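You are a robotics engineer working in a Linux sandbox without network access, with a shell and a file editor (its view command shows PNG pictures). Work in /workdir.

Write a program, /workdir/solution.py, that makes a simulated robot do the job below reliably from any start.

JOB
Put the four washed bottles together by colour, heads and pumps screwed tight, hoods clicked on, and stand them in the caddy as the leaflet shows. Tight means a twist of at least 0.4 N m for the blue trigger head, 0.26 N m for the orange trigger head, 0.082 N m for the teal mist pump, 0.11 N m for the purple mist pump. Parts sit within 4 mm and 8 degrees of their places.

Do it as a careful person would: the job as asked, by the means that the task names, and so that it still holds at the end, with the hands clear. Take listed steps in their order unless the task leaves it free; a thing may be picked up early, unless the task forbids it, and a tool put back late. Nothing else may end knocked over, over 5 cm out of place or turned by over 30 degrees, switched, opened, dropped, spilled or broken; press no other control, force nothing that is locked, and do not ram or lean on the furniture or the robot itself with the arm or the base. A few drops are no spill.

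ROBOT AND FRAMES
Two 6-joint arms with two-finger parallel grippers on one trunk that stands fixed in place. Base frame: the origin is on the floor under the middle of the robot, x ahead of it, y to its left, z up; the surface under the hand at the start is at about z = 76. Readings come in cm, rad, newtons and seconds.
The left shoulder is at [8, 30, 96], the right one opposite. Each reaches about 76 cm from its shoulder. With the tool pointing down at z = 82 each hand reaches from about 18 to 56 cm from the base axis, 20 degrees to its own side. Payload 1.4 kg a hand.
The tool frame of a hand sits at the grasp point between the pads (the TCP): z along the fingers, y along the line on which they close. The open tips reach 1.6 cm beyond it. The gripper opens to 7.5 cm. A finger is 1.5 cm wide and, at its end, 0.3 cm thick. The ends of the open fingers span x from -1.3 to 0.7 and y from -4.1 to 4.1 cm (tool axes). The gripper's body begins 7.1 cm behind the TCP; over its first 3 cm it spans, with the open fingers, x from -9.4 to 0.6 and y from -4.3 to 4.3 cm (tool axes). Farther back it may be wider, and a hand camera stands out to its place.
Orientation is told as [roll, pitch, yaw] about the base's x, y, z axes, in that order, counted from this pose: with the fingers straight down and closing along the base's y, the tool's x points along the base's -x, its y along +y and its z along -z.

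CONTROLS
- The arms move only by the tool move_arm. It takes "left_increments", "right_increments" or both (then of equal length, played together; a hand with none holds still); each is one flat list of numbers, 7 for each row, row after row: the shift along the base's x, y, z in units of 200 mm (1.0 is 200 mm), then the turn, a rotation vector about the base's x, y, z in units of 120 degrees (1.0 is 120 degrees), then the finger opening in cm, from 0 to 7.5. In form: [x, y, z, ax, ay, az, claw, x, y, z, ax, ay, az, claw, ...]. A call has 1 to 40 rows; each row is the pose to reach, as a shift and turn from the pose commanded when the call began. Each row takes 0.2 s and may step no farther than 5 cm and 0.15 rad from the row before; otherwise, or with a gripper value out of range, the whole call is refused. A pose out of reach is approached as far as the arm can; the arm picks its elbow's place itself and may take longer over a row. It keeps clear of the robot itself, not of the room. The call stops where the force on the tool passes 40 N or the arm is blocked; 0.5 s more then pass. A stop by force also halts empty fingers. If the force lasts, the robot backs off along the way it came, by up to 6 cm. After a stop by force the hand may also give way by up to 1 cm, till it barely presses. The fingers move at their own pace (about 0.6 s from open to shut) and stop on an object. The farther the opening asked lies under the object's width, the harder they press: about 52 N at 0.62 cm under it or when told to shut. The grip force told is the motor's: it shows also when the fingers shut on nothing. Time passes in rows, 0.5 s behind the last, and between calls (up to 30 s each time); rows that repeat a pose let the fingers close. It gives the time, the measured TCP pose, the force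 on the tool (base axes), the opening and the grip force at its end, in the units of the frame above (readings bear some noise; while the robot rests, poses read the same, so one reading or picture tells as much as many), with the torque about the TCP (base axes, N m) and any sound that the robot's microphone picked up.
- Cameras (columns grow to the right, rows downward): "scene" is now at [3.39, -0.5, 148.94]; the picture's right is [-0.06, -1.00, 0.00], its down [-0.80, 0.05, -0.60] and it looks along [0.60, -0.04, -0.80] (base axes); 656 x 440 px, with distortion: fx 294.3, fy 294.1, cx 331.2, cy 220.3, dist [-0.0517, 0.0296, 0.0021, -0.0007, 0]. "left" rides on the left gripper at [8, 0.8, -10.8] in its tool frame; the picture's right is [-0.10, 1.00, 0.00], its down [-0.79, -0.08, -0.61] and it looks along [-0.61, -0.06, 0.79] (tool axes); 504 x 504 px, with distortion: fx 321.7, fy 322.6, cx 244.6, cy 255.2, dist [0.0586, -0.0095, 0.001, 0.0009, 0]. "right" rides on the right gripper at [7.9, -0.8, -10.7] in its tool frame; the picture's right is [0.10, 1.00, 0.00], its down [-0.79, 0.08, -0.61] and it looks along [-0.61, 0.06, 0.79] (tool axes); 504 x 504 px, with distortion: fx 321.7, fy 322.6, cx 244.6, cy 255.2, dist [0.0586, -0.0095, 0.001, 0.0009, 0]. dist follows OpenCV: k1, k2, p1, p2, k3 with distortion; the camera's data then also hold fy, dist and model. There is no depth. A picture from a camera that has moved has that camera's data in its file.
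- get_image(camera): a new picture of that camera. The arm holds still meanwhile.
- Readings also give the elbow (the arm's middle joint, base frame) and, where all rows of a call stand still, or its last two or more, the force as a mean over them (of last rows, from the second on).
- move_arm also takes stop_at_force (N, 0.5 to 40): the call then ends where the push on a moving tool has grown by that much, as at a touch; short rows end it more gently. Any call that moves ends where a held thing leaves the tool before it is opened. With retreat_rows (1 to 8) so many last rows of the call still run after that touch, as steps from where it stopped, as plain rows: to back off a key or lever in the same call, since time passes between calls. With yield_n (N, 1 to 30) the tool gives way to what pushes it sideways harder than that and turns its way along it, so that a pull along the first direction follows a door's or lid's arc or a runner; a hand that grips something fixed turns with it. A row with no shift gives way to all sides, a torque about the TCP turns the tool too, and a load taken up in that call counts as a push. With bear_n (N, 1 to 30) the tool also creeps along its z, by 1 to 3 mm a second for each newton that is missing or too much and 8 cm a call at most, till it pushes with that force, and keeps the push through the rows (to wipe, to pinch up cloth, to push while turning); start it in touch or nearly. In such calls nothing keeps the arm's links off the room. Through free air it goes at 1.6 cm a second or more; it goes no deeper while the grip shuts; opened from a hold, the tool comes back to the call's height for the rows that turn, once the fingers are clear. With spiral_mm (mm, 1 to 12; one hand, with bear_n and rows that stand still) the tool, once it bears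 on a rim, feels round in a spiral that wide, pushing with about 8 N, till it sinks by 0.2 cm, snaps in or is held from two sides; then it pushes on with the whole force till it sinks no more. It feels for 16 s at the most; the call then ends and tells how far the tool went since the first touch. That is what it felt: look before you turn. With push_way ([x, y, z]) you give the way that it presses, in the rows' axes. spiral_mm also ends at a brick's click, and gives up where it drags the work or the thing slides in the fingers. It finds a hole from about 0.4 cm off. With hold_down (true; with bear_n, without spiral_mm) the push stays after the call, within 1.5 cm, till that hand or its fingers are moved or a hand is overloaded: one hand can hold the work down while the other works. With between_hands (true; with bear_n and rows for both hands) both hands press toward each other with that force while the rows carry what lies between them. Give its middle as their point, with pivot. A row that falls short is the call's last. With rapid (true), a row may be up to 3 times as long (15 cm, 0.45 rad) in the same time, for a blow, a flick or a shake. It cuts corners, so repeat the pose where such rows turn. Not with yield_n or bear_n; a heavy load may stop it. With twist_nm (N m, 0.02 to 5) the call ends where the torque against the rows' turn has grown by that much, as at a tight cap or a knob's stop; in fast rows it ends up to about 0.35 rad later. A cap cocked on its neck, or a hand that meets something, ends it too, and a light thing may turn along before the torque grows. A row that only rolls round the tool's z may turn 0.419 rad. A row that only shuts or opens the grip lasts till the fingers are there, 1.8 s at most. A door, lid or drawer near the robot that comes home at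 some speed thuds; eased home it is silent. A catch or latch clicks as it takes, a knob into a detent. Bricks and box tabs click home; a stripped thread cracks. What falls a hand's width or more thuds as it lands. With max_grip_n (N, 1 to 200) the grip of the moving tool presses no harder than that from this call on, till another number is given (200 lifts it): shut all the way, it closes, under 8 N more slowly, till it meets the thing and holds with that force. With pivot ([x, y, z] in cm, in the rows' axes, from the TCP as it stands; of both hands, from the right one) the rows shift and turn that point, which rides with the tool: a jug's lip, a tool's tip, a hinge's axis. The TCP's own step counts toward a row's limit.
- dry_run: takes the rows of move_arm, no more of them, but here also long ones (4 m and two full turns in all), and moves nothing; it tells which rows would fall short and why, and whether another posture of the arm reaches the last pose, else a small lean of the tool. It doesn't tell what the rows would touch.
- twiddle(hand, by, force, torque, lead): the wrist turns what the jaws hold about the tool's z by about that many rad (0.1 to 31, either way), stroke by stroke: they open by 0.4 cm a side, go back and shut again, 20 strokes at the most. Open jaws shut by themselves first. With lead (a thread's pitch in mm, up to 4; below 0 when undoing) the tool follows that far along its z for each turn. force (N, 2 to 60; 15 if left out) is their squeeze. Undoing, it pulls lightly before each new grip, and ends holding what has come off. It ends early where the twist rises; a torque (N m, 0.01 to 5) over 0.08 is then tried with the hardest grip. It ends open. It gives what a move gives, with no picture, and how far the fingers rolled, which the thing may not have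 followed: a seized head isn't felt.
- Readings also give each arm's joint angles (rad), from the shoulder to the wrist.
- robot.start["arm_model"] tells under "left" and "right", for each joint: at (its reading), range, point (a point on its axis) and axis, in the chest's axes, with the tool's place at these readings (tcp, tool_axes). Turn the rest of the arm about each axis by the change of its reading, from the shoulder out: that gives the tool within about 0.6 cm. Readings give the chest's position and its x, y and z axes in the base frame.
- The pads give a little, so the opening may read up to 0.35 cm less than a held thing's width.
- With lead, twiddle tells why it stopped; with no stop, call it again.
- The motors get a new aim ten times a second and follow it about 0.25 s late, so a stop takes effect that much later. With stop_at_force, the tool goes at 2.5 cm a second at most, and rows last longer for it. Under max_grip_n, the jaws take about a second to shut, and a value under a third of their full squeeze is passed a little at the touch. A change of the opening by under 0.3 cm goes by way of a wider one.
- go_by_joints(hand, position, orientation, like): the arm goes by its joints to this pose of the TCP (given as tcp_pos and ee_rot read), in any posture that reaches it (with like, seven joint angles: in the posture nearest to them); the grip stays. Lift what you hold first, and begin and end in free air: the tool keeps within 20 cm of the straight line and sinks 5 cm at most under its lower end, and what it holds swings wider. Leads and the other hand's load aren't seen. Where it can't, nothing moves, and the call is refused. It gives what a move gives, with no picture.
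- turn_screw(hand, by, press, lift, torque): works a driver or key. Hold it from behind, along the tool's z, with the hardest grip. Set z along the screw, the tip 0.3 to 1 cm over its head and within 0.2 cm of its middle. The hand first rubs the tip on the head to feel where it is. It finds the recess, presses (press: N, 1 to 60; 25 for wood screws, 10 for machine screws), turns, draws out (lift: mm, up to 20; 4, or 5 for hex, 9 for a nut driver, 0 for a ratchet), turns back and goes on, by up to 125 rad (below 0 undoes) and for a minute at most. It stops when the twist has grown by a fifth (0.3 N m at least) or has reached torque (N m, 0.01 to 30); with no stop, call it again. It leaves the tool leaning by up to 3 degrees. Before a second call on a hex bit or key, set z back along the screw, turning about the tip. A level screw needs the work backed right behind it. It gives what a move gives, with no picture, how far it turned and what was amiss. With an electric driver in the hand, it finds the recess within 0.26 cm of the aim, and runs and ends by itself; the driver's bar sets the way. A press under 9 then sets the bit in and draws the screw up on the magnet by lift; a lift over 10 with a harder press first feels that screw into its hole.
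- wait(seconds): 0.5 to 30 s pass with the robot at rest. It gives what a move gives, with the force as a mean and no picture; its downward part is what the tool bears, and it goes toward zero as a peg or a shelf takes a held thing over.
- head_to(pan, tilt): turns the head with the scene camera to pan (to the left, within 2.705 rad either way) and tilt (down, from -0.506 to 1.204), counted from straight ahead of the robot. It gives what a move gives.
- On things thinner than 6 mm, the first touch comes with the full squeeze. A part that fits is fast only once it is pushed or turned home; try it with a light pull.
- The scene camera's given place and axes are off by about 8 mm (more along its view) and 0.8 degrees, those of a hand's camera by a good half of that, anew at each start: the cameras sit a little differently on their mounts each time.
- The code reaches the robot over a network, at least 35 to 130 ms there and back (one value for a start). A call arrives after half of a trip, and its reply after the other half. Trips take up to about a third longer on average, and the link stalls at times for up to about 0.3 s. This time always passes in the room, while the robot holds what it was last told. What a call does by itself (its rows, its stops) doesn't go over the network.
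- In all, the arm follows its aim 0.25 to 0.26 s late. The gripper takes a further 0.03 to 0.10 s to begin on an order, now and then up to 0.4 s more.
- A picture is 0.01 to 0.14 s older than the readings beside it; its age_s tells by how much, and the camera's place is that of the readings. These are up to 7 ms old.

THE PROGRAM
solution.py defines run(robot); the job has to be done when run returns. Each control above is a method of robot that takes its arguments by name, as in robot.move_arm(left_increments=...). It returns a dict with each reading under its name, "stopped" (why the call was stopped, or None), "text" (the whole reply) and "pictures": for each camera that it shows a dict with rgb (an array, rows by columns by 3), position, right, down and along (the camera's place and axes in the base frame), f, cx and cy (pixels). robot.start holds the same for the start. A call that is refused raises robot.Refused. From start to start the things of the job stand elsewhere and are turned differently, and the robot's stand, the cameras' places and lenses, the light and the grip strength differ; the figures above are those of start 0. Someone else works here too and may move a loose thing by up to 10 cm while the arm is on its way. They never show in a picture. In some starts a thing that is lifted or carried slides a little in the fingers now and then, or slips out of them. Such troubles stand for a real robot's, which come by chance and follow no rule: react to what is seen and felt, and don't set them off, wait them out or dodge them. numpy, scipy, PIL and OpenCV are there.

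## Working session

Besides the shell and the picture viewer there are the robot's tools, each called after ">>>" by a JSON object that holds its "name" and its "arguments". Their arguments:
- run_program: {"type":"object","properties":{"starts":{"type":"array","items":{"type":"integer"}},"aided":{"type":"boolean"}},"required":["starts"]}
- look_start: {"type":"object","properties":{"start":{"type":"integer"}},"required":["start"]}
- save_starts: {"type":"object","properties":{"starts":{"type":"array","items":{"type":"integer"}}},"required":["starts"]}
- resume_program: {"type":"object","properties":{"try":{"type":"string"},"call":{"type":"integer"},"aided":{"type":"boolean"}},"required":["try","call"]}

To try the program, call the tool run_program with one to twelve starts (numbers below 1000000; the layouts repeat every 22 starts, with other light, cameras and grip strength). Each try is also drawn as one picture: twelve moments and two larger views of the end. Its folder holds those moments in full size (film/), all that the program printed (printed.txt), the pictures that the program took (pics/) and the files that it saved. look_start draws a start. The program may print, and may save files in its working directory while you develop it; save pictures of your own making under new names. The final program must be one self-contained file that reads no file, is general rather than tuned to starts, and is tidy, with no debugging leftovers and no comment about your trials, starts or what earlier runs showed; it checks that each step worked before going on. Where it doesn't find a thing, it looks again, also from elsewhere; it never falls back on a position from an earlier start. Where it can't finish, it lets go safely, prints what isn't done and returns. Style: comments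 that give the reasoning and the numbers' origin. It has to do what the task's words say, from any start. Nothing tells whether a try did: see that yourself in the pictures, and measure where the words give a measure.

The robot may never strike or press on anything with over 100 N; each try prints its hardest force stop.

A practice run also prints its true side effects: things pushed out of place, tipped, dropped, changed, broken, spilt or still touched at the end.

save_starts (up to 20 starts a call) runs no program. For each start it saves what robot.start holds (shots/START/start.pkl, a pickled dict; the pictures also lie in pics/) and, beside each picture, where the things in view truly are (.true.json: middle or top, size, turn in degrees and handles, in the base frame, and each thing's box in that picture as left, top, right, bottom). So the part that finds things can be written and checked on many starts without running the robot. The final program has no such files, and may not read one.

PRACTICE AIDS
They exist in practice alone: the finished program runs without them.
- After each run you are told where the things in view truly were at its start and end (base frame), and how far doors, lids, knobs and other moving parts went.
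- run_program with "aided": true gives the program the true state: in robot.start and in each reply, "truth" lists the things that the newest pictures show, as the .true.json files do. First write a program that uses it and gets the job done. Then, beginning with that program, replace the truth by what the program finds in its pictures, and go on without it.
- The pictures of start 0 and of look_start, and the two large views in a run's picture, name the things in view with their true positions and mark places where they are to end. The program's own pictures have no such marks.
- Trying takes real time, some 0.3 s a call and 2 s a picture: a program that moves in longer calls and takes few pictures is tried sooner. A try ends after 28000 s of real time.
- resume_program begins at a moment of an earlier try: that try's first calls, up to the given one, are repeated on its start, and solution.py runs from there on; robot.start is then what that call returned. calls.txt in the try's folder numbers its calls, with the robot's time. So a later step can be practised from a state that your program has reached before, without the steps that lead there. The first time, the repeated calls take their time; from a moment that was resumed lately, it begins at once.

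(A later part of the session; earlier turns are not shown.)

```bash
cd /workdir; cat src/g_sight.py; cat dev/drv.py; cat dev/stub.py
```

```text
# ---------------------------------------------------------------------------------------------
# Looking for things
# ---------------------------------------------------------------------------------------------

def in_the_way(cell, thing, grow=0.03):
    """What may hide a thing."""
    return [(s, T, grow) for s, T in FURNITURE + [(TRAY, TRAY_POSE)] + cell.loose(thing)]


def look_at(cell, arms, points, distance, earlier=(), without=(), beside=(), side=(0, 0, 0)):
    """A picture of points from about that distance, by whichever of arms shows most of them from
    a side that the earlier views have not, or from the side given. None if no hand can get there.
    The other arm is parked first, unless it is at work; beside is then the room that it needs."""
    target, count, found = points.mean(0), 8000, []
    for arm in arms:
        blockers = FURNITURE + cell.loose(arm.held, *without) + cell.other(arm).shapes() * bool(beside)
        ways = at(spin(2, RNG.uniform(-np.pi, np.pi, count)) @ spin(1, RNG.uniform(0.6 if beside else 0.2, 1.3, count)), UP)
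        far = distance * RNG.uniform(0.85, 1.4, count)
        # The camera aims below the target, which so stays above the fingers in the picture.
        cameras = (pose(target + far[:, None] * ways, swing(UP, -ways))
                   @ spin(2, RNG.uniform(-np.pi, np.pi, count)) @ spin(0, RNG.uniform(-0.45, -0.1, count)))
        postures = arm.posture(cameras @ inv(arm.mount))
        novelty = np.min([np.sin(angle(ways, v.pose[:3, 3] - target)) for v in earlier] + [np.full(count, 0.9)], 0)
        merits = (1.5 * novelty - 4 * abs(ways @ side - 0.65) - far / distance - 0.1 * norm(postures - arm.q, axis=1)
                  + np.minimum(leeway(postures), 0.3))
        usable = (leeway(postures) > 0.12) & (above_bench(cameras @ inv(arm.mount), arm.opening) > 3 + TALLEST * cell.wary)
        chosen = np.flatnonzero(usable)
        chosen = chosen[np.argsort(-merits[chosen] - RNG.uniform(0, 0.7, len(chosen)))[:240 if beside else 80]]
        obstacles = standing_by(cell, arm) + list(beside)
        for i in chosen[clearance(arm, postures[chosen], arm.opening, obstacles, arm.load) > 1.7][:70] if len(chosen) else ():
            eye, tool, local = cameras[i, :3, 3], cameras[i] @ inv(arm.mount), carry(inv(cameras[i]), points)
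            slope = local[:, :2] / local[:, 2:]
            seen = (abs(slope) < 0.7).all(1) & (slope[:, 1] < 0.35)
            for shape, T in blockers + fingers(tool, arm.opening) + ([(arm.held.shape, tool @ arm.grip)] if arm.held else []):
                seen &= shape.entry(T, eye, points - eye) > 1
            found.append((merits[i] + 3 * seen.mean(), arm, postures[i]))
    for _, arm, posture in sorted(found, key=lambda f: -f[0])[:3]:
        try:
            if not beside:
                park(cell, cell.other(arm))
            travel(cell, arm, posture)
            view = cell.hand_view(arm)
            view.robot += [(arm.held.shape, inv(arm.mount) @ arm.grip, 0.3)] if arm.held else []
            return view
        except Failed:
            continue


def area(xs, ys):
    return box(np.linspace(*xs, 7), np.linspace(*ys, 7), [MAT_TOP + 1.5])


# Directions spread evenly over the sphere, along a spiral that advances by the golden angle.
SIDES = at(spin(2, 2.39996 * np.arange(160)) @ spin(1, np.arccos(np.linspace(-0.994, 0.994, 160))), UP)


@lru_cache(None)
def looks(shape):
    """How a shape looks from each of SIDES: 56 points spread over what shows, whether each is
    white rather than coloured, and the area shown in cm2. A bottle's label counts as white."""
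    middle, size = (shape.low + shape.high) / 2, norm(shape.high - shape.low) / 2
    grid, found = box(*[np.linspace(-size, size, 60)] * 2, [-300]), []
    for side in SIDES:
        eye, rays = middle + 300 * side, grid @ swing(UP, side).T
        entries = np.array([solid.entry(eye, rays, -0.04) for solid in shape.solids])
        hits = np.flatnonzero(entries.min(0) < np.inf)
        i = hits[np.linspace(0, len(hits) - 1, 56).astype(int)]
        points, solids = eye + entries[:, i].min(0)[:, None] * rays[i], entries[:, i].argmin(0)
        white = np.array([solid.paint not in HUES for solid in shape.solids])[solids]
        if shape.handles[0][0] == 'body':
            white |= abs(points[:, 2] / shape.solids[1].high[2] - 0.37) < 0.25
        found.append((points, white, len(hits) * (2 * size / 59) ** 2))
    return [np.array(column) for column in zip(*found)]


class Evidence:
    """What each pixel of a view says for (up to 1) or against (down to -1) a part being there."""

    CELL = 3  # what lies behind a pixel is worked out for every third one

    def __init__(self, view, known):
        self.view, self.eye, self.maps = view, view.pose[:3, 3], {}
        v, u = np.mgrid[1:view.size[1]:self.CELL, 1:view.size[0]:self.CELL]
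        self.rays, self.grid = view.rays(np.c_[u.ravel(), v.ravel()]), u.shape
        floor = (MAT_TOP - self.eye[2]) / np.minimum(self.rays[:, 2], -1e-3)
        points = self.eye + floor[:, None] * self.rays
        on_bench = within(points, (BENCH_X[0], BENCH_Y[0], 0), (BENCH_X[1], BENCH_Y[1], 99))
        plain = self.entry([(PUMP_RACK, HOME, 0.1), (HEAD_RACK, HOME, 0.1), (TRAY, TRAY_POSE, 0.1)])
        # Caddy, leaflet and clutter bear the job's colours too, and so may what lies beyond the bench.
        busy = self.entry([(s, T, 0.3) for s, T in [(CADDY, HOME), (LEAFLET, HOME)] + CLUTTER])
        self.trust = self.full(np.where((busy > plain) | (busy > floor) & on_bench, 1, 0.4))
        self.depth = np.minimum(plain, busy + 0.5)
        self.leave_out([(s, view.pose @ T, grow + 0.1) for s, T, grow in view.robot] + [(s, T, 0.25) for s, T in known])
        # White shows where it is unlike the mat or the bench behind it.
        self.white = np.zeros_like(self.trust)
        for level in (MAT_TOP, BENCH_TOP):
            behind = self.full(on_bench & (ground(points) == level) & (self.depth == np.inf)) > 0
            if behind.sum() > 500:
                tints = view.tints[behind]
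                nearer = norm(tints[:, :2] - np.median(tints[::7, :2], 0), axis=1) - norm(tints[:, :2], axis=1)
                self.white[behind] = np.minimum(np.maximum(nearer / 0.15, -0.8), 0.8 * ramp(tints[:, 2], -0.3, 0.1))

    def entry(self, shapes):
        return np.min([s.entry(T, self.eye, self.rays, grow) for s, T, grow in shapes], 0)

    def leave_out(self, shapes):
        self.depth[self.entry(shapes) < np.inf] = 0
        self.maps = {}

    def full(self, coarse):
        return cv2.resize(np.float32(coarse.reshape(self.grid)), tuple(self.view.size), interpolation=cv2.INTER_NEAREST)

    def map(self, colour):
        """For each pixel: the evidence for that colour, that for white, and how far one sees there."""
        if colour not in self.maps:
            own, coloured = self.view.paint(colour), np.max([self.view.paint(c) for c in HUES], 0)
            # Another paint may be another thing in front, or a gleam, so it speaks less against this one.
            against = (1 - own) * (1 - 0.7 * np.maximum(coloured, self.white))
            values = np.dstack([own * self.trust - 0.7 * against, 0.5 * self.white * (1 - coloured) - 0.3 * own])
            self.maps[colour] = np.dstack([cv2.GaussianBlur(values, (0, 0), 1), np.where(self.view.lit, self.full(self.depth), 0)])
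        return self.maps[colour]

    def rays_through(self, colour, count):
        """Rows of the eye and a ray through a random pixel of that colour."""
        value, _, front = np.moveaxis(self.map(colour), -1, 0)
        pixels = np.argwhere((value > 0.5) & (front > 0))[:, ::-1]
        pixels = pixels[RNG.integers(len(pixels), size=count)] if len(pixels) > 3 else pixels[:0]
        return np.c_[np.tile(self.eye, (len(pixels), 1)), self.view.rays(pixels)]

    def at(self, points, colour, white=False):
        """The evidence at points, and whether each is in sight."""
        uv, depth = self.view.project(points)
        values = lookup(self.map(colour), uv)
        seen = (depth < values[..., 2]) & (depth > 2) & (uv > 0).all(-1) & (uv < self.view.size).all(-1)
        return np.where(white, values[..., 1], values[..., 0]) * seen, seen

    def of(self, thing, T):
        """For a thing at poses T: the evidence summed over its picture, that at its coloured points
        alone, and the number of these that are in sight."""
        towards = at(inv(T), self.eye) - thing.shape.centre
        points, white, size = (table[np.argmax(towards @ SIDES.T, -1)] for table in looks(thing.shape))
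        values, seen = self.at(carry(T, points), thing.colour, white)
        return np.array([values.sum(-1) * size / np.maximum(norm(towards, axis=-1), 12),
                         (values * ~white).sum(-1), (seen & ~white).sum(-1)])


def weigh(evidences, thing, T):
    return sum(e.of(thing, T) for e in evidences)


def laid(shape, guesses):
    """Poses from rows of x, y, yaw, tilt, roll and a height, or 0 for lying on mat or bench."""
    x, y, yaw, tilt, roll, height = guesses.T
    T = pose(np.c_[x, y, 0 * x]) @ spin(2, yaw) @ spin(1, tilt) @ spin(2, roll)
    corners = carry(T, shape.corners[::3])
    T[:, 2, 3] = np.where(height > 0, height, (ground(corners) - corners[..., 2]).max(1))
    return T


def ways_to_rest(thing):
    """Each as the mean and spread of the tilt in degrees, the height (see laid; None for any), how
    many poses of that kind are tried on the edges, and a handicap for the rarer kinds."""
    leaning = (90, 50, None, 6, 0.04)
    return {'body': [(0, 0, 0, 2, 0), (0, 0, CADDY_FLOOR, 1, 0.03), (95, 7, 0, 4, 0), leaning],
            'hood': [(0, 0, 0, 2, 0), (90, 0, 0, 3, 0.02), (0, 0, MAT_TOP + HOOD_SEAT, 1, 0.02), leaning],
            'pump': [(0, 0, PUMP_RACK.high[2], 1, 0), (100, 8, 0, 4, 0), (0, 0, MAT_TOP + LOOSE['pump'], 1, 0.01), leaning],
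            'head': [(0, 0, HEAD_RACK.high[2], 2, 0), (98, 9, 0, 8, 0), (180, 0, 0, 2, 0.03),
                     (0, 0, MAT_TOP + LOOSE['head'], 2, 0.01), leaning]}[thing.kinds[0]]


def first_guesses(thing, evidences, way):
    """Random poses of one kind, each covering a pixel of the thing's colour."""
    tilt, loose, height, wanted, _ = way
    count = 60000 if height is None else 700 * wanted + 500
    eyes, rays = np.hsplit(np.vstack([e.rays_through(thing.colour, count // len(evidences)) for e in evidences]), 2)
    if height is None and len(rays):
        # With the height unknown, only spots count that have the colour in the other views too.
        spots = eyes + rays * (RNG.uniform(BENCH_TOP, 92, (len(rays), 1)) - eyes[:, 2:]) / rays[:, 2:]
        agreed = sum(e.at(spots, thing.colour)[0] for e in evidences) + RNG.uniform(0, 1.5, len(spots))
        spots = np.tile(spots[np.argsort(-agreed)[:1500]], (6, 1))
    points, white, _ = looks(thing.shape)
    n, own = len(spots if height is None and len(rays) else rays), points[~white]
    roll = RNG.choice([-90, 90], n) + RNG.normal(0, loose, n)  # a head lies on its side
    guesses = np.c_[np.zeros((n, 2)), RNG.uniform(-np.pi, np.pi, n), RNG.normal(tilt, loose, n) * DEG, roll * DEG,
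                    np.full(n, 1 if height is None else height)]
    if n:
        T = laid(thing.shape, guesses)
        points = (T[:, :3, :3] @ own[RNG.integers(len(own), size=n), :, None])[..., 0] + T[:, :3, 3]
        if height is None:
            guesses[:, [0, 1, 5]] += spots - points
        else:
            guesses[:, :2] = (eyes + rays * (points - eyes)[:, 2:] / rays[:, 2:] - points)[:, :2]
    return guesses


def candidates(thing, evidences, way, obstacles):
    """The likeliest poses of one kind by colour: the best first guesses, bettered by random steps."""
    shape, (tilt, loose, height, wanted, _) = thing.shape, way
    marks = np.array([[0, 0, 0], [3 * (not thing.round), 0, shape.high[2]]])

    def distinct(guesses, scores, count):
        best = np.argsort(-scores)[:1500]
        chosen, guesses, scores, places = [], guesses[best], scores[best], carry(laid(shape, guesses[best]), marks)
        while len(chosen) < count and scores.max() > 0:
            chosen.append(scores.argmax())
            scores[norm(places - places[chosen[-1]], axis=2).max(1) < 0.15 * shape.high[2] + 0.6] = 0
        return guesses[chosen]

    guesses = first_guesses(thing, evidences, way)
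    if not len(guesses):
        return []
    scores = weigh(evidences, thing, laid(shape, guesses))[0]
    for size, kept in ((1.2, 40), (1, 24), (0.8, 14), (0.6, 8), (0.5, 6), (0.4, 4), (0.3, 4), (0.2, 4)):
        guesses = distinct(guesses, scores, kept * wanted)
        if not len(guesses):
            return []
        steps = RNG.normal(size=(8 + 160 // kept, len(guesses), 6)) * size * [0.5, 0.5, 0.3, 0.2, 0.25, 0.6 * (height is None)]
        steps[0] = 0
        trials = guesses + steps
        trials[..., 3] = np.clip(trials[..., 3], (tilt - 2 * loose) * DEG, (tilt + 2 * loose) * DEG)
        scores = weigh(evidences, thing, laid(shape, trials.reshape(-1, 6)))[0].reshape(len(steps), -1)
        guesses, scores = trials[scores.argmax(0), np.arange(len(guesses))], scores.max(0)
    # What is raised or leans needs something to rest on, and nothing reaches deep into something else.
    points = carry(laid(shape, guesses), shape.skin(1.0))
    if height != 0:
        scores[gaps(points, obstacles, 2, False).min(1) > 1.2] = 0
    if not height:
        scores[gaps(points, FURNITURE, 2).min(1) < -1] = 0
    return laid(shape, distinct(guesses, scores, wanted))


def search(cell, thing, evidences):
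    """Colours propose poses, and edges choose among them. Leaves the thing at the best pose and
    returns True if that is convincing, else at the most colourful one, or at None."""
    views, blockers, found = [e.view for e in evidences], in_the_way(cell, thing), []
    for way in ways_to_rest(thing):
        for guess in candidates(thing, evidences, way, cell.scenery(thing)):
            thing.pose = guess
            for shift, turn in ((0.4, 9), (0.3, 6), (0.2, 3)):
                cover = spread(shift, turn) if way[1] else resting(thing, shift, turn)
                sight = unit(thing.middle - views[-1].pose[:3, 3])  # along it, one view tells least
                cover[:3, :3] += np.outer(sight, sight) * (3 * shift) ** 2 * (way[2] is None)
                fit = Fit(views, [(thing.shape, thing.pose)], thing.middle, without_spin(thing, cover), blockers, 3)
                thing.pose = fit.move @ thing.pose
                if fit.support < 0.7 - 0.03 * turn:
                    break
            score, agreed, seen = weigh(evidences, thing, thing.pose)
            enough = fit.count > 40 and seen > 12 and agreed > 0.2 * seen
            # A wrong pose matches one view more easily than several.
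            single = sum(trace.share for trace in fit.traces) < 1
            found.append((fit.support * enough - way[4] - 0.06 * single, score, thing.pose))
        if found and max(f[0] for f in found) > 0.88:
            break
    # A right pose finds edges under 85 to 100 % of its outline, a wrong one under 75 % at most.
    sure = [f for f in found if f[0] > 0.78]
    cell.note('text', thing, 'search', len(views), np.sort([f[0] for f in found])[::-1][:3])
    thing.pose = (max(sure, key=lambda f: f[0]) if sure else max(found, key=lambda f: f[1], default=[None] * 3))[2]
    return bool(sure)


def set_right_way_round(cell, hood, views):
    """A hood's outline is the same either way round. But the darkest part of its open end has about
    a fifth of the hood's full brightness, that of its closed end more than half."""
    height, votes = hood.shape.high[2], 0
    for view, way in itertools.product(views, (-1, 1)):
        facing = way * hood.pose[:3, 2] @ unit(view.pose[:3, 3] - hood.middle)
        end = carry(hood.pose, lathe([(radius, height * (0.5 + 0.52 * way)) for radius in (0.25, 0.5, 0.75)]))
        end = end[view.shows(end, in_the_way(cell, hood, 0.2))]
        if facing > 0.35 and len(end) > 40:
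            dark, full = (np.percentile(lookup(view.rgb, view.project(points)[0]).max(1), share)
                          for points, share in ((end, 20), (carry(hood.pose, 0.9 * hood.shape.skin(0.4)), 85)))
            cell.note('text', 'END', hood, way, facing, dark / full)
            votes += way * facing * np.clip(dark / full - 0.5, -0.25, 0.25)
    if votes < 0:
        hood.pose = hood.pose @ pose(height * UP) @ spin(0, np.pi)


# The left and right half of the work. Then, for when nothing hints at a thing: the racks, behind
# the caddy, the tray, and the bench's far left, its two ends and its front edge.
AREAS = [area(*spans) for spans in (((-19, 22), (-8, 48)), ((-19, 14), (-46, -8)), ((0, 14), (-38, -14)), ((4, 15), (-16, 16)),
                                    ((8, 34), (-70, -38)), ((12, 36), (6, 46)), ((-19, 10), (-72, -40)),
                                    ((-19, 14), (38, 60)), ((-19, -4), (-20, 20)))]


def overview(cell):
    """Views of everything, from above whatever may stand on the bench."""
    views, cell.wary = [cell.scene_view()], True
    for hand, points, distance in [('left', AREAS[0], 36)] * 2 + [('right', AREAS[1], 30)] * 2:
        views += filter(None, [look_at(cell, [cell.arms[hand]], points, distance, views)])
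    cell.wary = False
    return views


def survey(cell, lost, views):
    """Finds the things in lost, first in the views given, then from as many further places as it
    takes. Those that stay unseen are left without a pose."""
    for thing in lost:
        thing.pose, thing.missing, thing.inspected, thing.stationed = None, True, False, False
    lost, areas = sorted(lost, key=lambda t: -t.shape.high[2]), itertools.cycle(AREAS[2:])
    for count in range(16):
        # A thing may still be rolling or toppling, so a fresh view is not tied to old ones.
        evidences = [Evidence(view, cell.loose(*lost)) for view in views[-3 if count else 0:]]
        for recent in [evidences, evidences[-2:], evidences[-1:]][:min(count, 2) + 1]:
            # What is found is left out of the evidence, which may clear the way for another part of its colour.
            colours = set(CLOSURE)
            while colours:
                tried, colours = [t for t in lost if t.colour in colours], set()
                for thing in tried:
                    hint = thing.pose if recent is not evidences else None
                    if search(cell, thing, recent):
                        lost.remove(thing)
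                        thing.missing = False
                        if thing.kinds == ('hood',):
                            set_right_way_round(cell, thing, [e.view for e in recent])
                        colours.add(thing.colour)
                        for evidence in evidences:
                            evidence.leave_out([(thing.shape, thing.pose, 0.25)])
                    elif hint is not None:
                        thing.pose = hint
        if not lost:
            return
        thing = lost[count // 3 % len(lost)]
        if thing.pose is not None and count % 4 < 3:
            points, distance = carry(thing.pose, thing.shape.skin(1.5)), 21
        else:
            points, distance = next(areas), 26
        views = views[-3:] + list(filter(None, [look_at(cell, cell.arms.values(), points, distance, views[-3:], lost)]))
    for thing in lost:
        thing.pose = None
# development driver: logging, overlays, checkpoints
import lib
from lib import *
import traceback,contextlib
LOG=None
CAP=dict(t=1100,fails=7,steps=999,until=None)
class Stop(BaseException): pass
def P(*a):
    print(*a,file=LOG,flush=True)
class Logged:
    def __init__(s,robot,n=0): s.r=robot; s.start=robot.start; s.Refused=robot.Refused; s.n=n; s.truth={}; s.keep(robot.start); s.npic=0; s.t0=None
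    def keep(s,r):
        for o in r.get('truth') or []: s.truth[o['name']]=o
    def __getattr__(s,name):
        f=getattr(s.r,name)
        def call(**k):
            r=f(**k); s.n+=1; s.keep(r)
            if r.get('t') is not None:
                if s.t0 is None: s.t0=r['t']
                if r['t']-s.t0>CAP['t']: raise Stop('time cap')
            if name=='get_image': s.npic+=1; P(f' #{s.n} pic {k["camera"]}'); return r
            hs=[h for h in SIDE if h+'_increments' in k or k.get('hand')==h]
            o={a:b for a,b in k.items() if 'incr' not in a}
            ex=[l for l in r['text'].split('\n') if not l.startswith(('left_','right_','chest','head pan','t:','left joints','right joints'))]
            P(f" #{s.n} t{r.get('t')} {name if name!='move_arm' else ''}",*[f"{h[0]} n{len(k.get(h+'_increments',[]))//7} p{r[h+'_tcp_pos']} F{r[h+'_ft_force']} T{r[h+'_torque']} o{r[h+'_opening']}/{r[h+'_grip_force']}" for h in hs],o or '',ex or '', 'STOP '+r['stopped'] if r.get('stopped') else '')
            return r
        return call
NF=[0,0,0]
START=int(os.getcwd().split('start')[-1]) if 'start' in os.getcwd() else 0
def note(self,what,*args):
    if what=='failed':
        if not isinstance(args[0],Failed): P('BUG',traceback.format_exc()); print('BUG',traceback.format_exc()[-400:])
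        what,args='text',('FAILED',args[0])
    if what=='text':
        P('  ',*args)
        if args[0]=='STEP':
            NF[1]+=1; P(f'   cpu {time.process_time():.0f}'); checkpoint(self,f's{NF[1]}',reply={k:v for k,v in self.reply.items() if k!='pictures'})
            if NF[1]>CAP['steps'] or CAP['until'] and CAP['until'](self,args[1]): raise Stop('step cap')
        if args[0]=='FAILED':
            NF[2]+=1; checkpoint(self,f'f{NF[2]}',reply={k:v for k,v in self.reply.items() if k!='pictures'})
            if NF[2]>=CAP['fails']: raise Stop('failure cap')
        return
    if what=='pick': return P('   PICK',args[0],desc(args[1],args[0].pose),*args[2:])
    thing,views,fit=args
    NF[0]+=1; T=fit.move@thing.pose
    st=step_between(thing.pose,T,thing.middle); tr=''
    if self.robot.truth:
        try:
            o=self.robot.truth[NAMES[thing.kinds[0]](thing.colour)]; sh=model(thing.colour,thing.kinds[:1],False)
            tr=f"TRUE err{at(T,(sh.low+sh.high)/2)-at(inv(kit_true(START)),o['centre'])} tilt{o.get('tilt')}"
        except KeyError: pass
    P(f'  fit{NF[0]} {thing} n{fit.count} sup{fit.support:.2f} d{st[:3]} r{(st[3:]/DEG).round(1)} -> {T[:3,3]} ax{T[:3,2]}',tr)
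    ims=[]
    for v in views[:4]:
        uv,d=v.project(thing.middle[None]); w=float(np.clip(v.f/d[0]*(np.ptp(thing.shape.corners[:,2])+4),60,400)); sc=400/w
        try: im=overlay(v,[(thing.shape,T)],sc,(uv[0,0]-w/2,uv[0,1]-w/2,w,w),px=4)
        except Exception: continue
        if im.size: ims.append(label(im,f'{NF[0]} #{self.robot.n} {thing} {fit.support:.2f}'))
    os.makedirs('fits',exist_ok=True)
    try: grid(ims,len(ims),f'fits/{NF[0]:03d}.jpg')
    except Exception: pass
Cell.note=note
def checkpoint(cell,name,**extra):
    st={k:v for k,v in vars(cell).items() if k not in('robot','reply','views')}
    pickle.dump((cell.robot.n,st,extra),open(f'cp_{name}.pkl','wb')); P(f'CHECKPOINT {name} call {cell.robot.n}')
def restore(robot,run,name):
    n,st,extra=pickle.load(open(f'/workdir/runs/{run}/cp_{name}.pkl','rb'))
    robot.n=n; cell=Cell(robot); vars(cell).update(st); cell.read(robot.start if 'left_opening' in robot.start else extra['reply']); return cell,extra
def main(work):
    def run(robot):
        global LOG
        LOG=open('log.txt','w'); t=time.process_time()
        try: work(Logged(robot))
        except Stop as e: P('STOPPED',e); print('dev stop:',e)
        except Exception: P(traceback.format_exc()); print(traceback.format_exc()[-600:])
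        import resource; P('cpu',time.process_time()-t,'MB',resource.getrusage(resource.RUSAGE_SELF).ru_maxrss//1024)
    return run
def from_truth(cell):
    tr=cell.robot.truth; c=tr['purple mist pump']['centre']; K=pose([round((c[0]+4-44.5)/5)*5+44.5,round((c[1]+27)/5)*5,0]); cell.K=K
    for c in CLOSURE:
        for k in ('body',CLOSURE[c])+(('hood',) if CLOSURE[c]=='pump' else ()):
            t=Thing(c,k); o=tr[NAMES[k](c)]; cell.things.append(t)
            if o.get('tilt',9)<2: t.pose=upright_pose(o,k,K)
def tru(cell,*things):
    for c,k in things:
        o=cell.robot.truth[NAMES[k](c)]; P('   TRUE',c,k,at(inv(cell.K),o['centre']),'yaw',o['yaw'],'tilt',o['tilt'],o['foot_top_z'])
import sys
sys.path.insert(0,'/workdir/dev')
from drv import *
CAP.update(t=2300,fails=7)
run=main(lib.run)
```

```bash
cd /workdir; ls runs | tail -8; cat dev/turns.py; cat dev/f.sh; grep -n "STEP\|FAILED\|BUG\|PUSH" runs/029_start58/log.txt | head -50; grep -n "STEP\|FAILED\|BUG\|PUSH" runs/029_start59/log.txt | head -50
```

```text
027_start51
028_start57
029_start53
029_start54
029_start55
029_start58
029_start59
029_start60
# per tightening: mat stroke tilt and total air turn
import sys,re,glob
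for d in sorted(sum((glob.glob(f'/workdir/runs/{p}*') for p in sys.argv[1:]),[])):
    try: L=open(d+'/log.txt').read().split('\n')
    except OSError: continue
    out=[];cur=None;tilt=None;ax=None
    for l in L:
        m=re.search(r'fit\d+ \w+ (head|pump) .*ax\[(.*?)\](?:.*tilt(\d+))?',l)
        if m: last=(m.group(2),m.group(3))
        if re.search(r"'bear_n': 5,",l): tilt=last
        if 'hanging' in l: hang=last
        if 'STEP' in l:
            if cur: out.append(f"{cur[0]}:{sum(cur[1]):.1f}(t{cur[2][1]}>{cur[3][1]})")
            cur=[''.join(w[0] for w in l.split()[-2:]),[],tilt,hang] if 'tighten' in l else None; prev=9
        if 'max_grip_n' in l: prev=9
        m=re.search(r'twist (\S+) done (\S+)',l)
        if m and cur:
            x=float(m.group(2))
            if prev==9 or not cur[1]: cur[1].append(x)
            else: cur[1][-1]=x
            prev=x
    print(d.split('/')[-1],*out)
#!/bin/bash
# f.sh RUNDIR from to [width]
sed -n "$2,$3p" /workdir/runs/$1/log.txt | grep -v "pic \|kit [lr]\|CHECKP\|   cpu\|base n" | sed -E "s/  +/ /g; s/\{'max_grip_n': 200\}//; s/'push_way': \[0, 0, -1\]//" | if [ -z "$TQ" ]; then sed -E 's/ T\[[^]]*\]//'; else cat; fi | cut -c1-${4:-170}
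40:   STEP screw the teal pump on
127:   STEP tighten the teal pump
162:   STEP put the teal hood on
219:   STEP stand the teal bottle in the caddy
282:   STEP screw the purple pump on
337:   FAILED the purple body is not where it was
346:   STEP screw the purple pump on
426:   PUSH blue head right [  2.97 -22.82  79.06] [ 0.22  0.02 -0.98] [-0.14  7.    0.  ] [  2.36 -13.99  83.9 ] [-0.69 -0.06  0.72]
454:   STEP screw the purple pump on
466:   PUSH blue head right [  3.31 -14.31  77.06] [ 0.19 -0.03 -0.98] [-1.88 -5.7   0.  ] [  1.09 -23.7   78.62] [-0.79  0.58  0.19]
505:   STEP screw the purple pump on
569:   STEP tighten the purple pump
615:   STEP put the purple hood on
675:   STEP stand the purple bottle in the caddy
736:   STEP screw the blue head on
958:   STEP screw the blue head on
990:   STEP tighten the blue head
1052:   STEP stand the blue bottle in the caddy
1130:   STEP screw the orange head on
1300:   STEP screw the orange head on
1336:   STEP tighten the orange head
1368:   STEP stand the orange bottle in the caddy
1454:   FAILED the orange bottle does not stand right in the caddy
1457:   STEP stand the orange bottle in the caddy
1527:   FAILED the orange bottle does not stand right in the caddy
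1530:   STEP stand the orange bottle in the caddy
1603:   FAILED the orange bottle does not stand right in the caddy
1606:   STEP stand the orange bottle in the caddy
1672:   FAILED the orange bottle does not stand right in the caddy
1675:   STEP stand the orange bottle in the caddy
1745:   FAILED the orange bottle does not stand right in the caddy
1748:   STEP stand the orange bottle in the caddy
1815:   FAILED the orange bottle is not where it was
39:   STEP screw the teal pump on
117:   STEP tighten the teal pump
163:   STEP put the teal hood on
219:   STEP stand the teal bottle in the caddy
285:   STEP screw the purple pump on
404:   STEP tighten the purple pump
451:   STEP put the purple hood on
509:   STEP stand the purple bottle in the caddy
572:   STEP screw the blue head on
692:   STEP screw the blue head on
724:   STEP tighten the blue head
803:   STEP stand the blue bottle in the caddy
880:   STEP screw the orange head on
967:   FAILED the orange head does not show in the fingers
970:   STEP screw the orange head on
992:   FAILED the orange head does not show in the fingers
1022:   FAILED the orange head is not where it was
1031:   STEP screw the orange head on
1171:   STEP screw the orange head on
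1207:   STEP tighten the orange head
1243:   STEP stand the orange bottle in the caddy
```

```bash
cd /workdir; TQ=1 dev/f.sh 029_start58 1255 1368 230
```

```text
 #740 t1410.5 l n11 p[32.45, -30.01, 101.39] F[-0.3, 0.4, 2.4] T[0.05, 0.05, 0.02] o4.65/0.0 
 fit169 orange body n242 sup0.95 d[0.14 0.26 0.05] r[ 0.3 -0.1 0. ] -> [-13.33 -31.42 76.65] ax[-0. -0. 1.] TRUE err[-0.04 -0.05 0.13] tilt0
 fit170 orange head n290 sup0.92 d[-0.07 0.1 0.05] r[ 1.1 -0.7 0.1] -> [-13.39 -31.48 99.13] ax[-0.03 -0.02 1. ] TRUE err[-0.02 0.02 0.18] tilt2
 fit171 orange head n277 sup0.91 d[-0. 0. -0.15] r[ 0.5 -0.8 -1.5] -> [-13.32 -31.61 98.93] ax[-0.03 -0.01 1. ] TRUE err[ 0.06 -0.14 -0.02] tilt2
 COMPARE 2 (0.1, 1.5) [-0.05 0.07 -0.05 0.79 -0.65 -0.44] [0.04 0.06 0.05 0.27 0.2 0.37]
 #742 t1411.9 r n2 p[37.18, -35.81, 103.01] F[0.0, 0.5, 1.0] T[0.01, -0.01, 0.0] o1.71/55.2 
 #743 t1412.9 r n2 p[37.2, -35.76, 102.81] F[0.8, -0.7, -0.1] T[0.07, -0.03, 0.04] o1.71/55.3 
 #744 t1413.9 r n2 p[37.2, -35.76, 102.81] F[1.0, -2.2, -0.4] T[0.03, 0.0, 0.01] o1.71/54.8 
 #745 t1414.9 r n2 p[37.16, -35.85, 102.92] F[0.2, -0.9, -0.5] T[0.04, 0.0, 0.01] o1.71/54.9 
 #746 t1416.5 r n4 p[37.05, -35.81, 100.09] F[-0.4, -0.3, 0.5] T[0.01, 0.01, 0.0] o1.71/55.1 {'stop_at_force': 20} 
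 fit172 orange head n101 sup0.91 d[ 0.05 -0.04 0.02] r[ 0.1 -0.2 -0. ] -> [-13.37 -31.47 95.35] ax[-0. -0.01 1. ] TRUE err[ 0.05 -0. 0.09] tilt1
 fit173 orange body n130 sup0.96 d[ 0.01 -0.13 -0.02] r[0.3 0.1 0. ] -> [-13.34 -31.55 76.58] ax[ 0. -0. 1.] TRUE err[-0.03 -0.18 0.06] tilt0
 fit174 orange head n222 sup0.96 d[-0.02 -0.09 -0.09] r[-0.5 0.1 -1.2] -> [-13.39 -31.59 95.26] ax[0. 0. 1.] TRUE err[ 0.03 -0.15 -0.01] tilt1
 COMPARE 1 (0.1, 1.5) [-0.03 -0.07 -0.07 -0.51 0.12 -1.17] [0.05 0.07 0.06 0.42 0.33 0.58]
 #749 t1420.3 r n7 p[37.19, -35.92, 93.72] F[1.7, -3.5, -1.1] T[0.04, 0.03, 0.03] o1.71/55.0 {'stop_at_force': 20} 
 fit175 orange head n98 sup0.89 d[ 0.01 0.15 -0.01] r[ 0.8 -0.5 0.3] -> [-13.25 -31.44 88.88] ax[-0. -0.02 1. ] TRUE err[0.08 0.06 0.03] tilt1
 fit176 orange body n79 sup0.94 d[-0.01 -0.02 0.04] r[0.3 0.1 0. ] -> [-13.35 -31.58 76.64] ax[ 0. -0. 1.] TRUE err[-0.04 -0.2 0.12] tilt0
 fit177 orange head n150 sup0.93 d[-0. -0.21 -0.1 ] r[-0.9 0.3 -0.6] -> [-13.26 -31.68 88.79] ax[ 0. -0. 1.] TRUE err[ 0.05 -0.22 -0.08] tilt1
 COMPARE 1 (0.1, 1.5) [-0.02 -0.16 -0.06 -0.87 0.4 -0.63] [0.05 0.06 0.07 0.39 0.39 0.56]
 #752 t1421.8 r n2 p[37.16, -35.91, 93.66] F[-0.7, -0.9, 0.7] T[0.01, 0.02, 0.0] o1.71/55.2 
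 #753 t1422.8 r n2 p[37.06, -35.86, 93.56] F[0.1, 0.6, 0.4] T[-0.01, 0.0, 0.02] o1.71/55.0 
 #754 t1423.8 r n2 p[37.09, -35.88, 92.64] F[0.0, 1.2, 1.0] T[-0.05, 0.02, 0.01] o1.71/55.1 {'stop_at_force': 20} 
 #755 t1425.2 r n4 p[37.15, -35.92, 92.33] F[-1.2, -1.7, 6.6] T[-0.49, 0.48, -0.05] o1.71/55.6 {'bear_n': 4, } 
 SEAT [0. 0. 0.] [ 0.1 0.02 10.82]
 #756 t1426.6 r n1 p[37.14, -35.95, 92.35] F[-0.8, -0.3, 1.1] T[-0.01, -0.03, 0.01] o4.0/0.1  
 #757 t1428.8 r n8 p[34.5, -38.74, 94.13] F[-0.1, 3.1, -0.1] T[0.01, -0.04, 0.01] o4.0/0.0 
 fit178 orange head n185 sup0.93 d[-0.15 0.33 0.18] r[ 0.3 -0.8 1.1] -> [-13.38 -31.21 87.64] ax[-0.02 -0.03 1. ] TRUE err[0.08 0.1 0.09] tilt0
 STEP screw the orange head on
 PICK orange head right shroud m6.2 op+2.2 z4.0 | tilt2 az55 p[-13.4 -31.3 91.6] lw0.41
 #759 t1436.8 l n34 p[29.37, 55.04, 107.61] F[0.1, -1.4, -2.0] T[0.09, 0.0, 0.0] o4.65/0.1 
 #760 t1437.9 l n2 p[25.65, 54.95, 107.76] F[-1.7, -2.4, -3.1] T[0.05, -0.02, -0.07] o4.65/0.0 
 #761 t1443.8 r n26 p[34.61, -36.15, 98.53] F[0.4, -0.5, -0.9] T[0.03, -0.03, -0.04] o4.0/0.0 
 #762 t1445.0 r n3 p[35.66, -36.5, 100.39] F[3.1, -1.3, 2.1] T[0.03, 0.05, -0.01] o4.0/0.0 
 #763 t1445.8 r n1 p[35.65, -36.49, 100.38] F[1.8, -0.5, 0.7] T[0.02, 0.01, -0.04] o4.0/0.1  
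 fit179 orange head n193 sup0.89 d[0.03 0.01 0.07] r[-0.8 -0. -0.1] -> [-13.34 -31.23 87.71] ax[-0.02 -0.01 1. ] TRUE err[0.11 0.05 0.16] tilt0
 #765 t1447.3 r n3 p[36.24, -36.22, 96.28] F[3.8, -1.0, 1.4] T[0.0, 0.08, 0.07] o4.0/0.0 
 fit180 orange head n232 sup0.90 d[-0.05 -0.06 0.08] r[-0.4 0.5 0. ] -> [-13.41 -31.31 87.79] ax[-0.01 -0.01 1. ] TRUE err[ 0.02 -0.04 0.23] tilt0
 #767 t1448.5 r n2 p[35.97, -36.33, 94.94] F[3.6, 0.0, 1.3] T[0.06, 0.05, 0.05] o4.0/0.1 
 #768 t1449.6 r n2 p[36.29, -36.14, 93.91] F[2.9, -0.5, 1.5] T[0.05, 0.04, 0.01] o4.0/0.0 
 #769 t1450.6 r n2 p[36.23, -36.2, 93.94] F[0.3, 0.1, 0.2] T[-0.01, -0.02, 0.04] o4.0/0.0 
 #770 t1451.6 r n2 p[36.14, -36.23, 93.92] F[2.3, -0.8, 0.5] T[0.01, -0.01, -0.02] o4.0/0.0 
 #771 t1452.6 r n2 p[36.09, -36.18, 93.97] F[3.0, 0.0, 1.1] T[0.03, 0.01, 0.03] o4.0/0.1 
 #772 t1454.2 r n3 p[36.16, -36.28, 91.8] F[-0.8, 0.1, 0.9] T[0.01, 0.0, 0.01] o4.0/0.0 {'stop_at_force': 20} 
 #773 t1455.2 r n2 p[36.18, -36.23, 91.57] F[-0.9, 0.0, -0.1] T[-0.03, 0.03, 0.03] o4.0/0.2 
 #774 t1456.2 r n1 p[36.17, -36.23, 91.57] F[0.2, 0.3, 0.2] T[-0.02, -0.05, 0.01] o1.81/54.9  
 fit181 orange head n182 sup0.94 d[ 0.03 0.01 -0.1 ] r[-1.6 1.8 -0.1] -> [-13.39 -31.36 87.73] ax[0.02 0.02 1. ] TRUE err[-0.11 -0.14 0.14] tilt0
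 #776 t1458.0 r n5 p[36.49, -36.37, 91.51] F[0.2, -0.6, 0.6] T[-0.06, -0.07, -0.01] o1.81/55.0 
 #777 t1459.4 r n4 p[36.49, -36.38, 91.47] F[-0.8, -0.4, 5.1] T[0.03, -0.11, -0.01] o1.81/55.0 {'bear_n': 5, } 
 #778 t1465.0 r n25 p[35.54, -35.5, 91.34] F[-0.4, -0.4, 11.3] T[0.01, 0.1, 0.05] o1.81/55.7 {'bear_n': 10, } 
 #779 t1466.7 r n5 p[35.73, -35.49, 91.24] F[0.0, -0.4, 14.0] T[0.06, 0.18, 0.06] o1.81/54.9 {'bear_n': 10, } 
 #780 t1468.5 r n4 p[36.11, -35.63, 93.78] F[-0.7, -0.5, -1.1] T[0.02, -0.02, -0.01] o1.81/54.7 {'stop_at_force': 20} 
 fit182 orange head n179 sup0.91 d[-0.01 -0.01 -0. ] r[-0.5 -0.1 -0.1] -> [-13.46 -31.18 90.1 ] ax[0. 0.05 1. ] TRUE err[0.08 0.1 0.16] tilt4
 hanging, standing [np.float64(0.9682539682539684), np.float64(0.46947082767978326)]
 STEP tighten the orange head
 #782 t1470.1 l n1 p[25.68, 54.83, 107.67] F[1.0, 0.9, 1.1] T[-0.02, -0.01, -0.03] o7.45/0.1  
 #783 t1477.7 r n35 p[29.93, -20.18, 97.99] F[3.3, 0.0, 1.2] T[-0.09, 0.05, -0.07] o1.81/55.0 
 #784 t1480.5 r n11 p[29.68, -15.92, 99.27] F[1.5, 0.6, -0.6] T[-0.07, 0.03, -0.03] o1.81/55.3 
 fit183 orange bottle n239 sup0.92 d[ 0.05 0.17 -0.03] r[ 0.9 -0.6 0.1] -> [-18.06 -4.67 86.27] ax[-0.13 -0.4 0.91] TRUE err[ 0.06 -0.02 0.2 ] tilt25
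 #786 t1486.9 l n24 p[32.32, -5.63, 92.87] F[-4.7, 2.1, -0.4] T[0.04, -0.02, 0.04] o7.45/0.1 
 fit184 orange bottle n322 sup0.98 d[-0.1 -0.07 -0.1 ] r[-0.7 0.4 -0.5] -> [-18.21 -4.65 86.17] ax[-0.12 -0.39 0.91] TRUE err[-0.14 -0.15 0.02] tilt25
 #788 t1488.7 l n4 p[31.4, -7.92, 91.25] F[-1.8, 2.6, 0.2] T[0.01, -0.01, -0.02] o7.45/0.1 
 #789 t1489.7 l n2 p[31.46, -9.1, 90.79] F[-2.0, 2.4, 0.3] T[-0.03, 0.03, 0.0] o7.45/0.2 
 #790 t1490.8 l n2 p[31.44, -9.04, 90.63] F[0.7, -0.5, 1.8] T[0.11, 0.01, 0.04] o7.45/0.0 
 #791 t1492.4 l n3 p[30.74, -11.18, 89.63] F[-3.0, 3.7, 0.7] T[-0.02, -0.01, -0.06] o7.45/0.0 {'stop_at_force': 20} 
 #792 t1493.4 l n2 p[31.08, -11.07, 89.66] F[-0.2, 0.4, 1.3] T[0.01, -0.01, 0.03] o7.45/0.1 
 #793 t1494.4 l n2 p[30.91, -10.96, 89.39] F[-1.7, 1.6, 1.5] T[0.03, 0.0, 0.01] o7.45/0.1 
 #794 t1495.4 l n2 p[30.91, -11.04, 89.4] F[-3.2, 1.7, 0.4] T[0.0, -0.02, 0.01] o7.45/0.0 
 #795 t1497.2 l n1 p[30.95, -11.06, 89.42] F[-0.4, -0.5, 0.0] T[0.0, -0.03, 0.05] o4.9/32.5 {'max_grip_n': np.float64(34.90691489361702)} 
 #796 t1501.2 r n30 p[29.44, -15.62, 99.31] F[1.8, 0.5, -0.1] T[-0.02, 0.15, -0.01] o1.81/55.0 {'twist_nm': 0.22} ['stopped in row 12 (right hand): the torque grew by the amount asked; the commanded pose is now the measured one'] 
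 twist -0.05 done 0.85
 #797 t1502.2 r n2 p[29.42, -15.64, 99.29] F[-4.5, 1.7, -3.5] T[-0.25, -0.26, 0.32] o1.81/55.0 
 twist 0.42 done 0.89
 #798 t1503.2 r n2 p[29.41, -15.63, 99.27] F[-2.1, 3.0, -2.9] T[-0.33, -0.4, 0.6] o1.81/55.1 
 twist 0.72 done 0.93
 #799 t1504.2 r n2 p[29.36, -15.56, 99.28] F[-1.9, 3.5, -0.3] T[-0.38, -0.48, 0.68] o1.81/55.3 
 twist 0.82 done 0.97
 #800 t1505.2 l n1 p[30.74, -11.01, 89.41] F[-0.3, -0.4, 0.7] T[0.03, 0.08, 0.02] o7.5/0.0  
 #801 t1508.4 l n7 p[32.53, -5.64, 92.7] F[1.7, -1.4, -1.5] T[0.01, -0.03, 0.03] o7.5/0.0 {'stop_at_force': 25} 
 #802 t1514.0 l n24 p[25.81, 54.79, 108.15] F[-0.6, -1.3, -1.6] T[0.01, -0.03, 0.07] o7.5/0.0 
 STEP stand the orange bottle in the caddy
```

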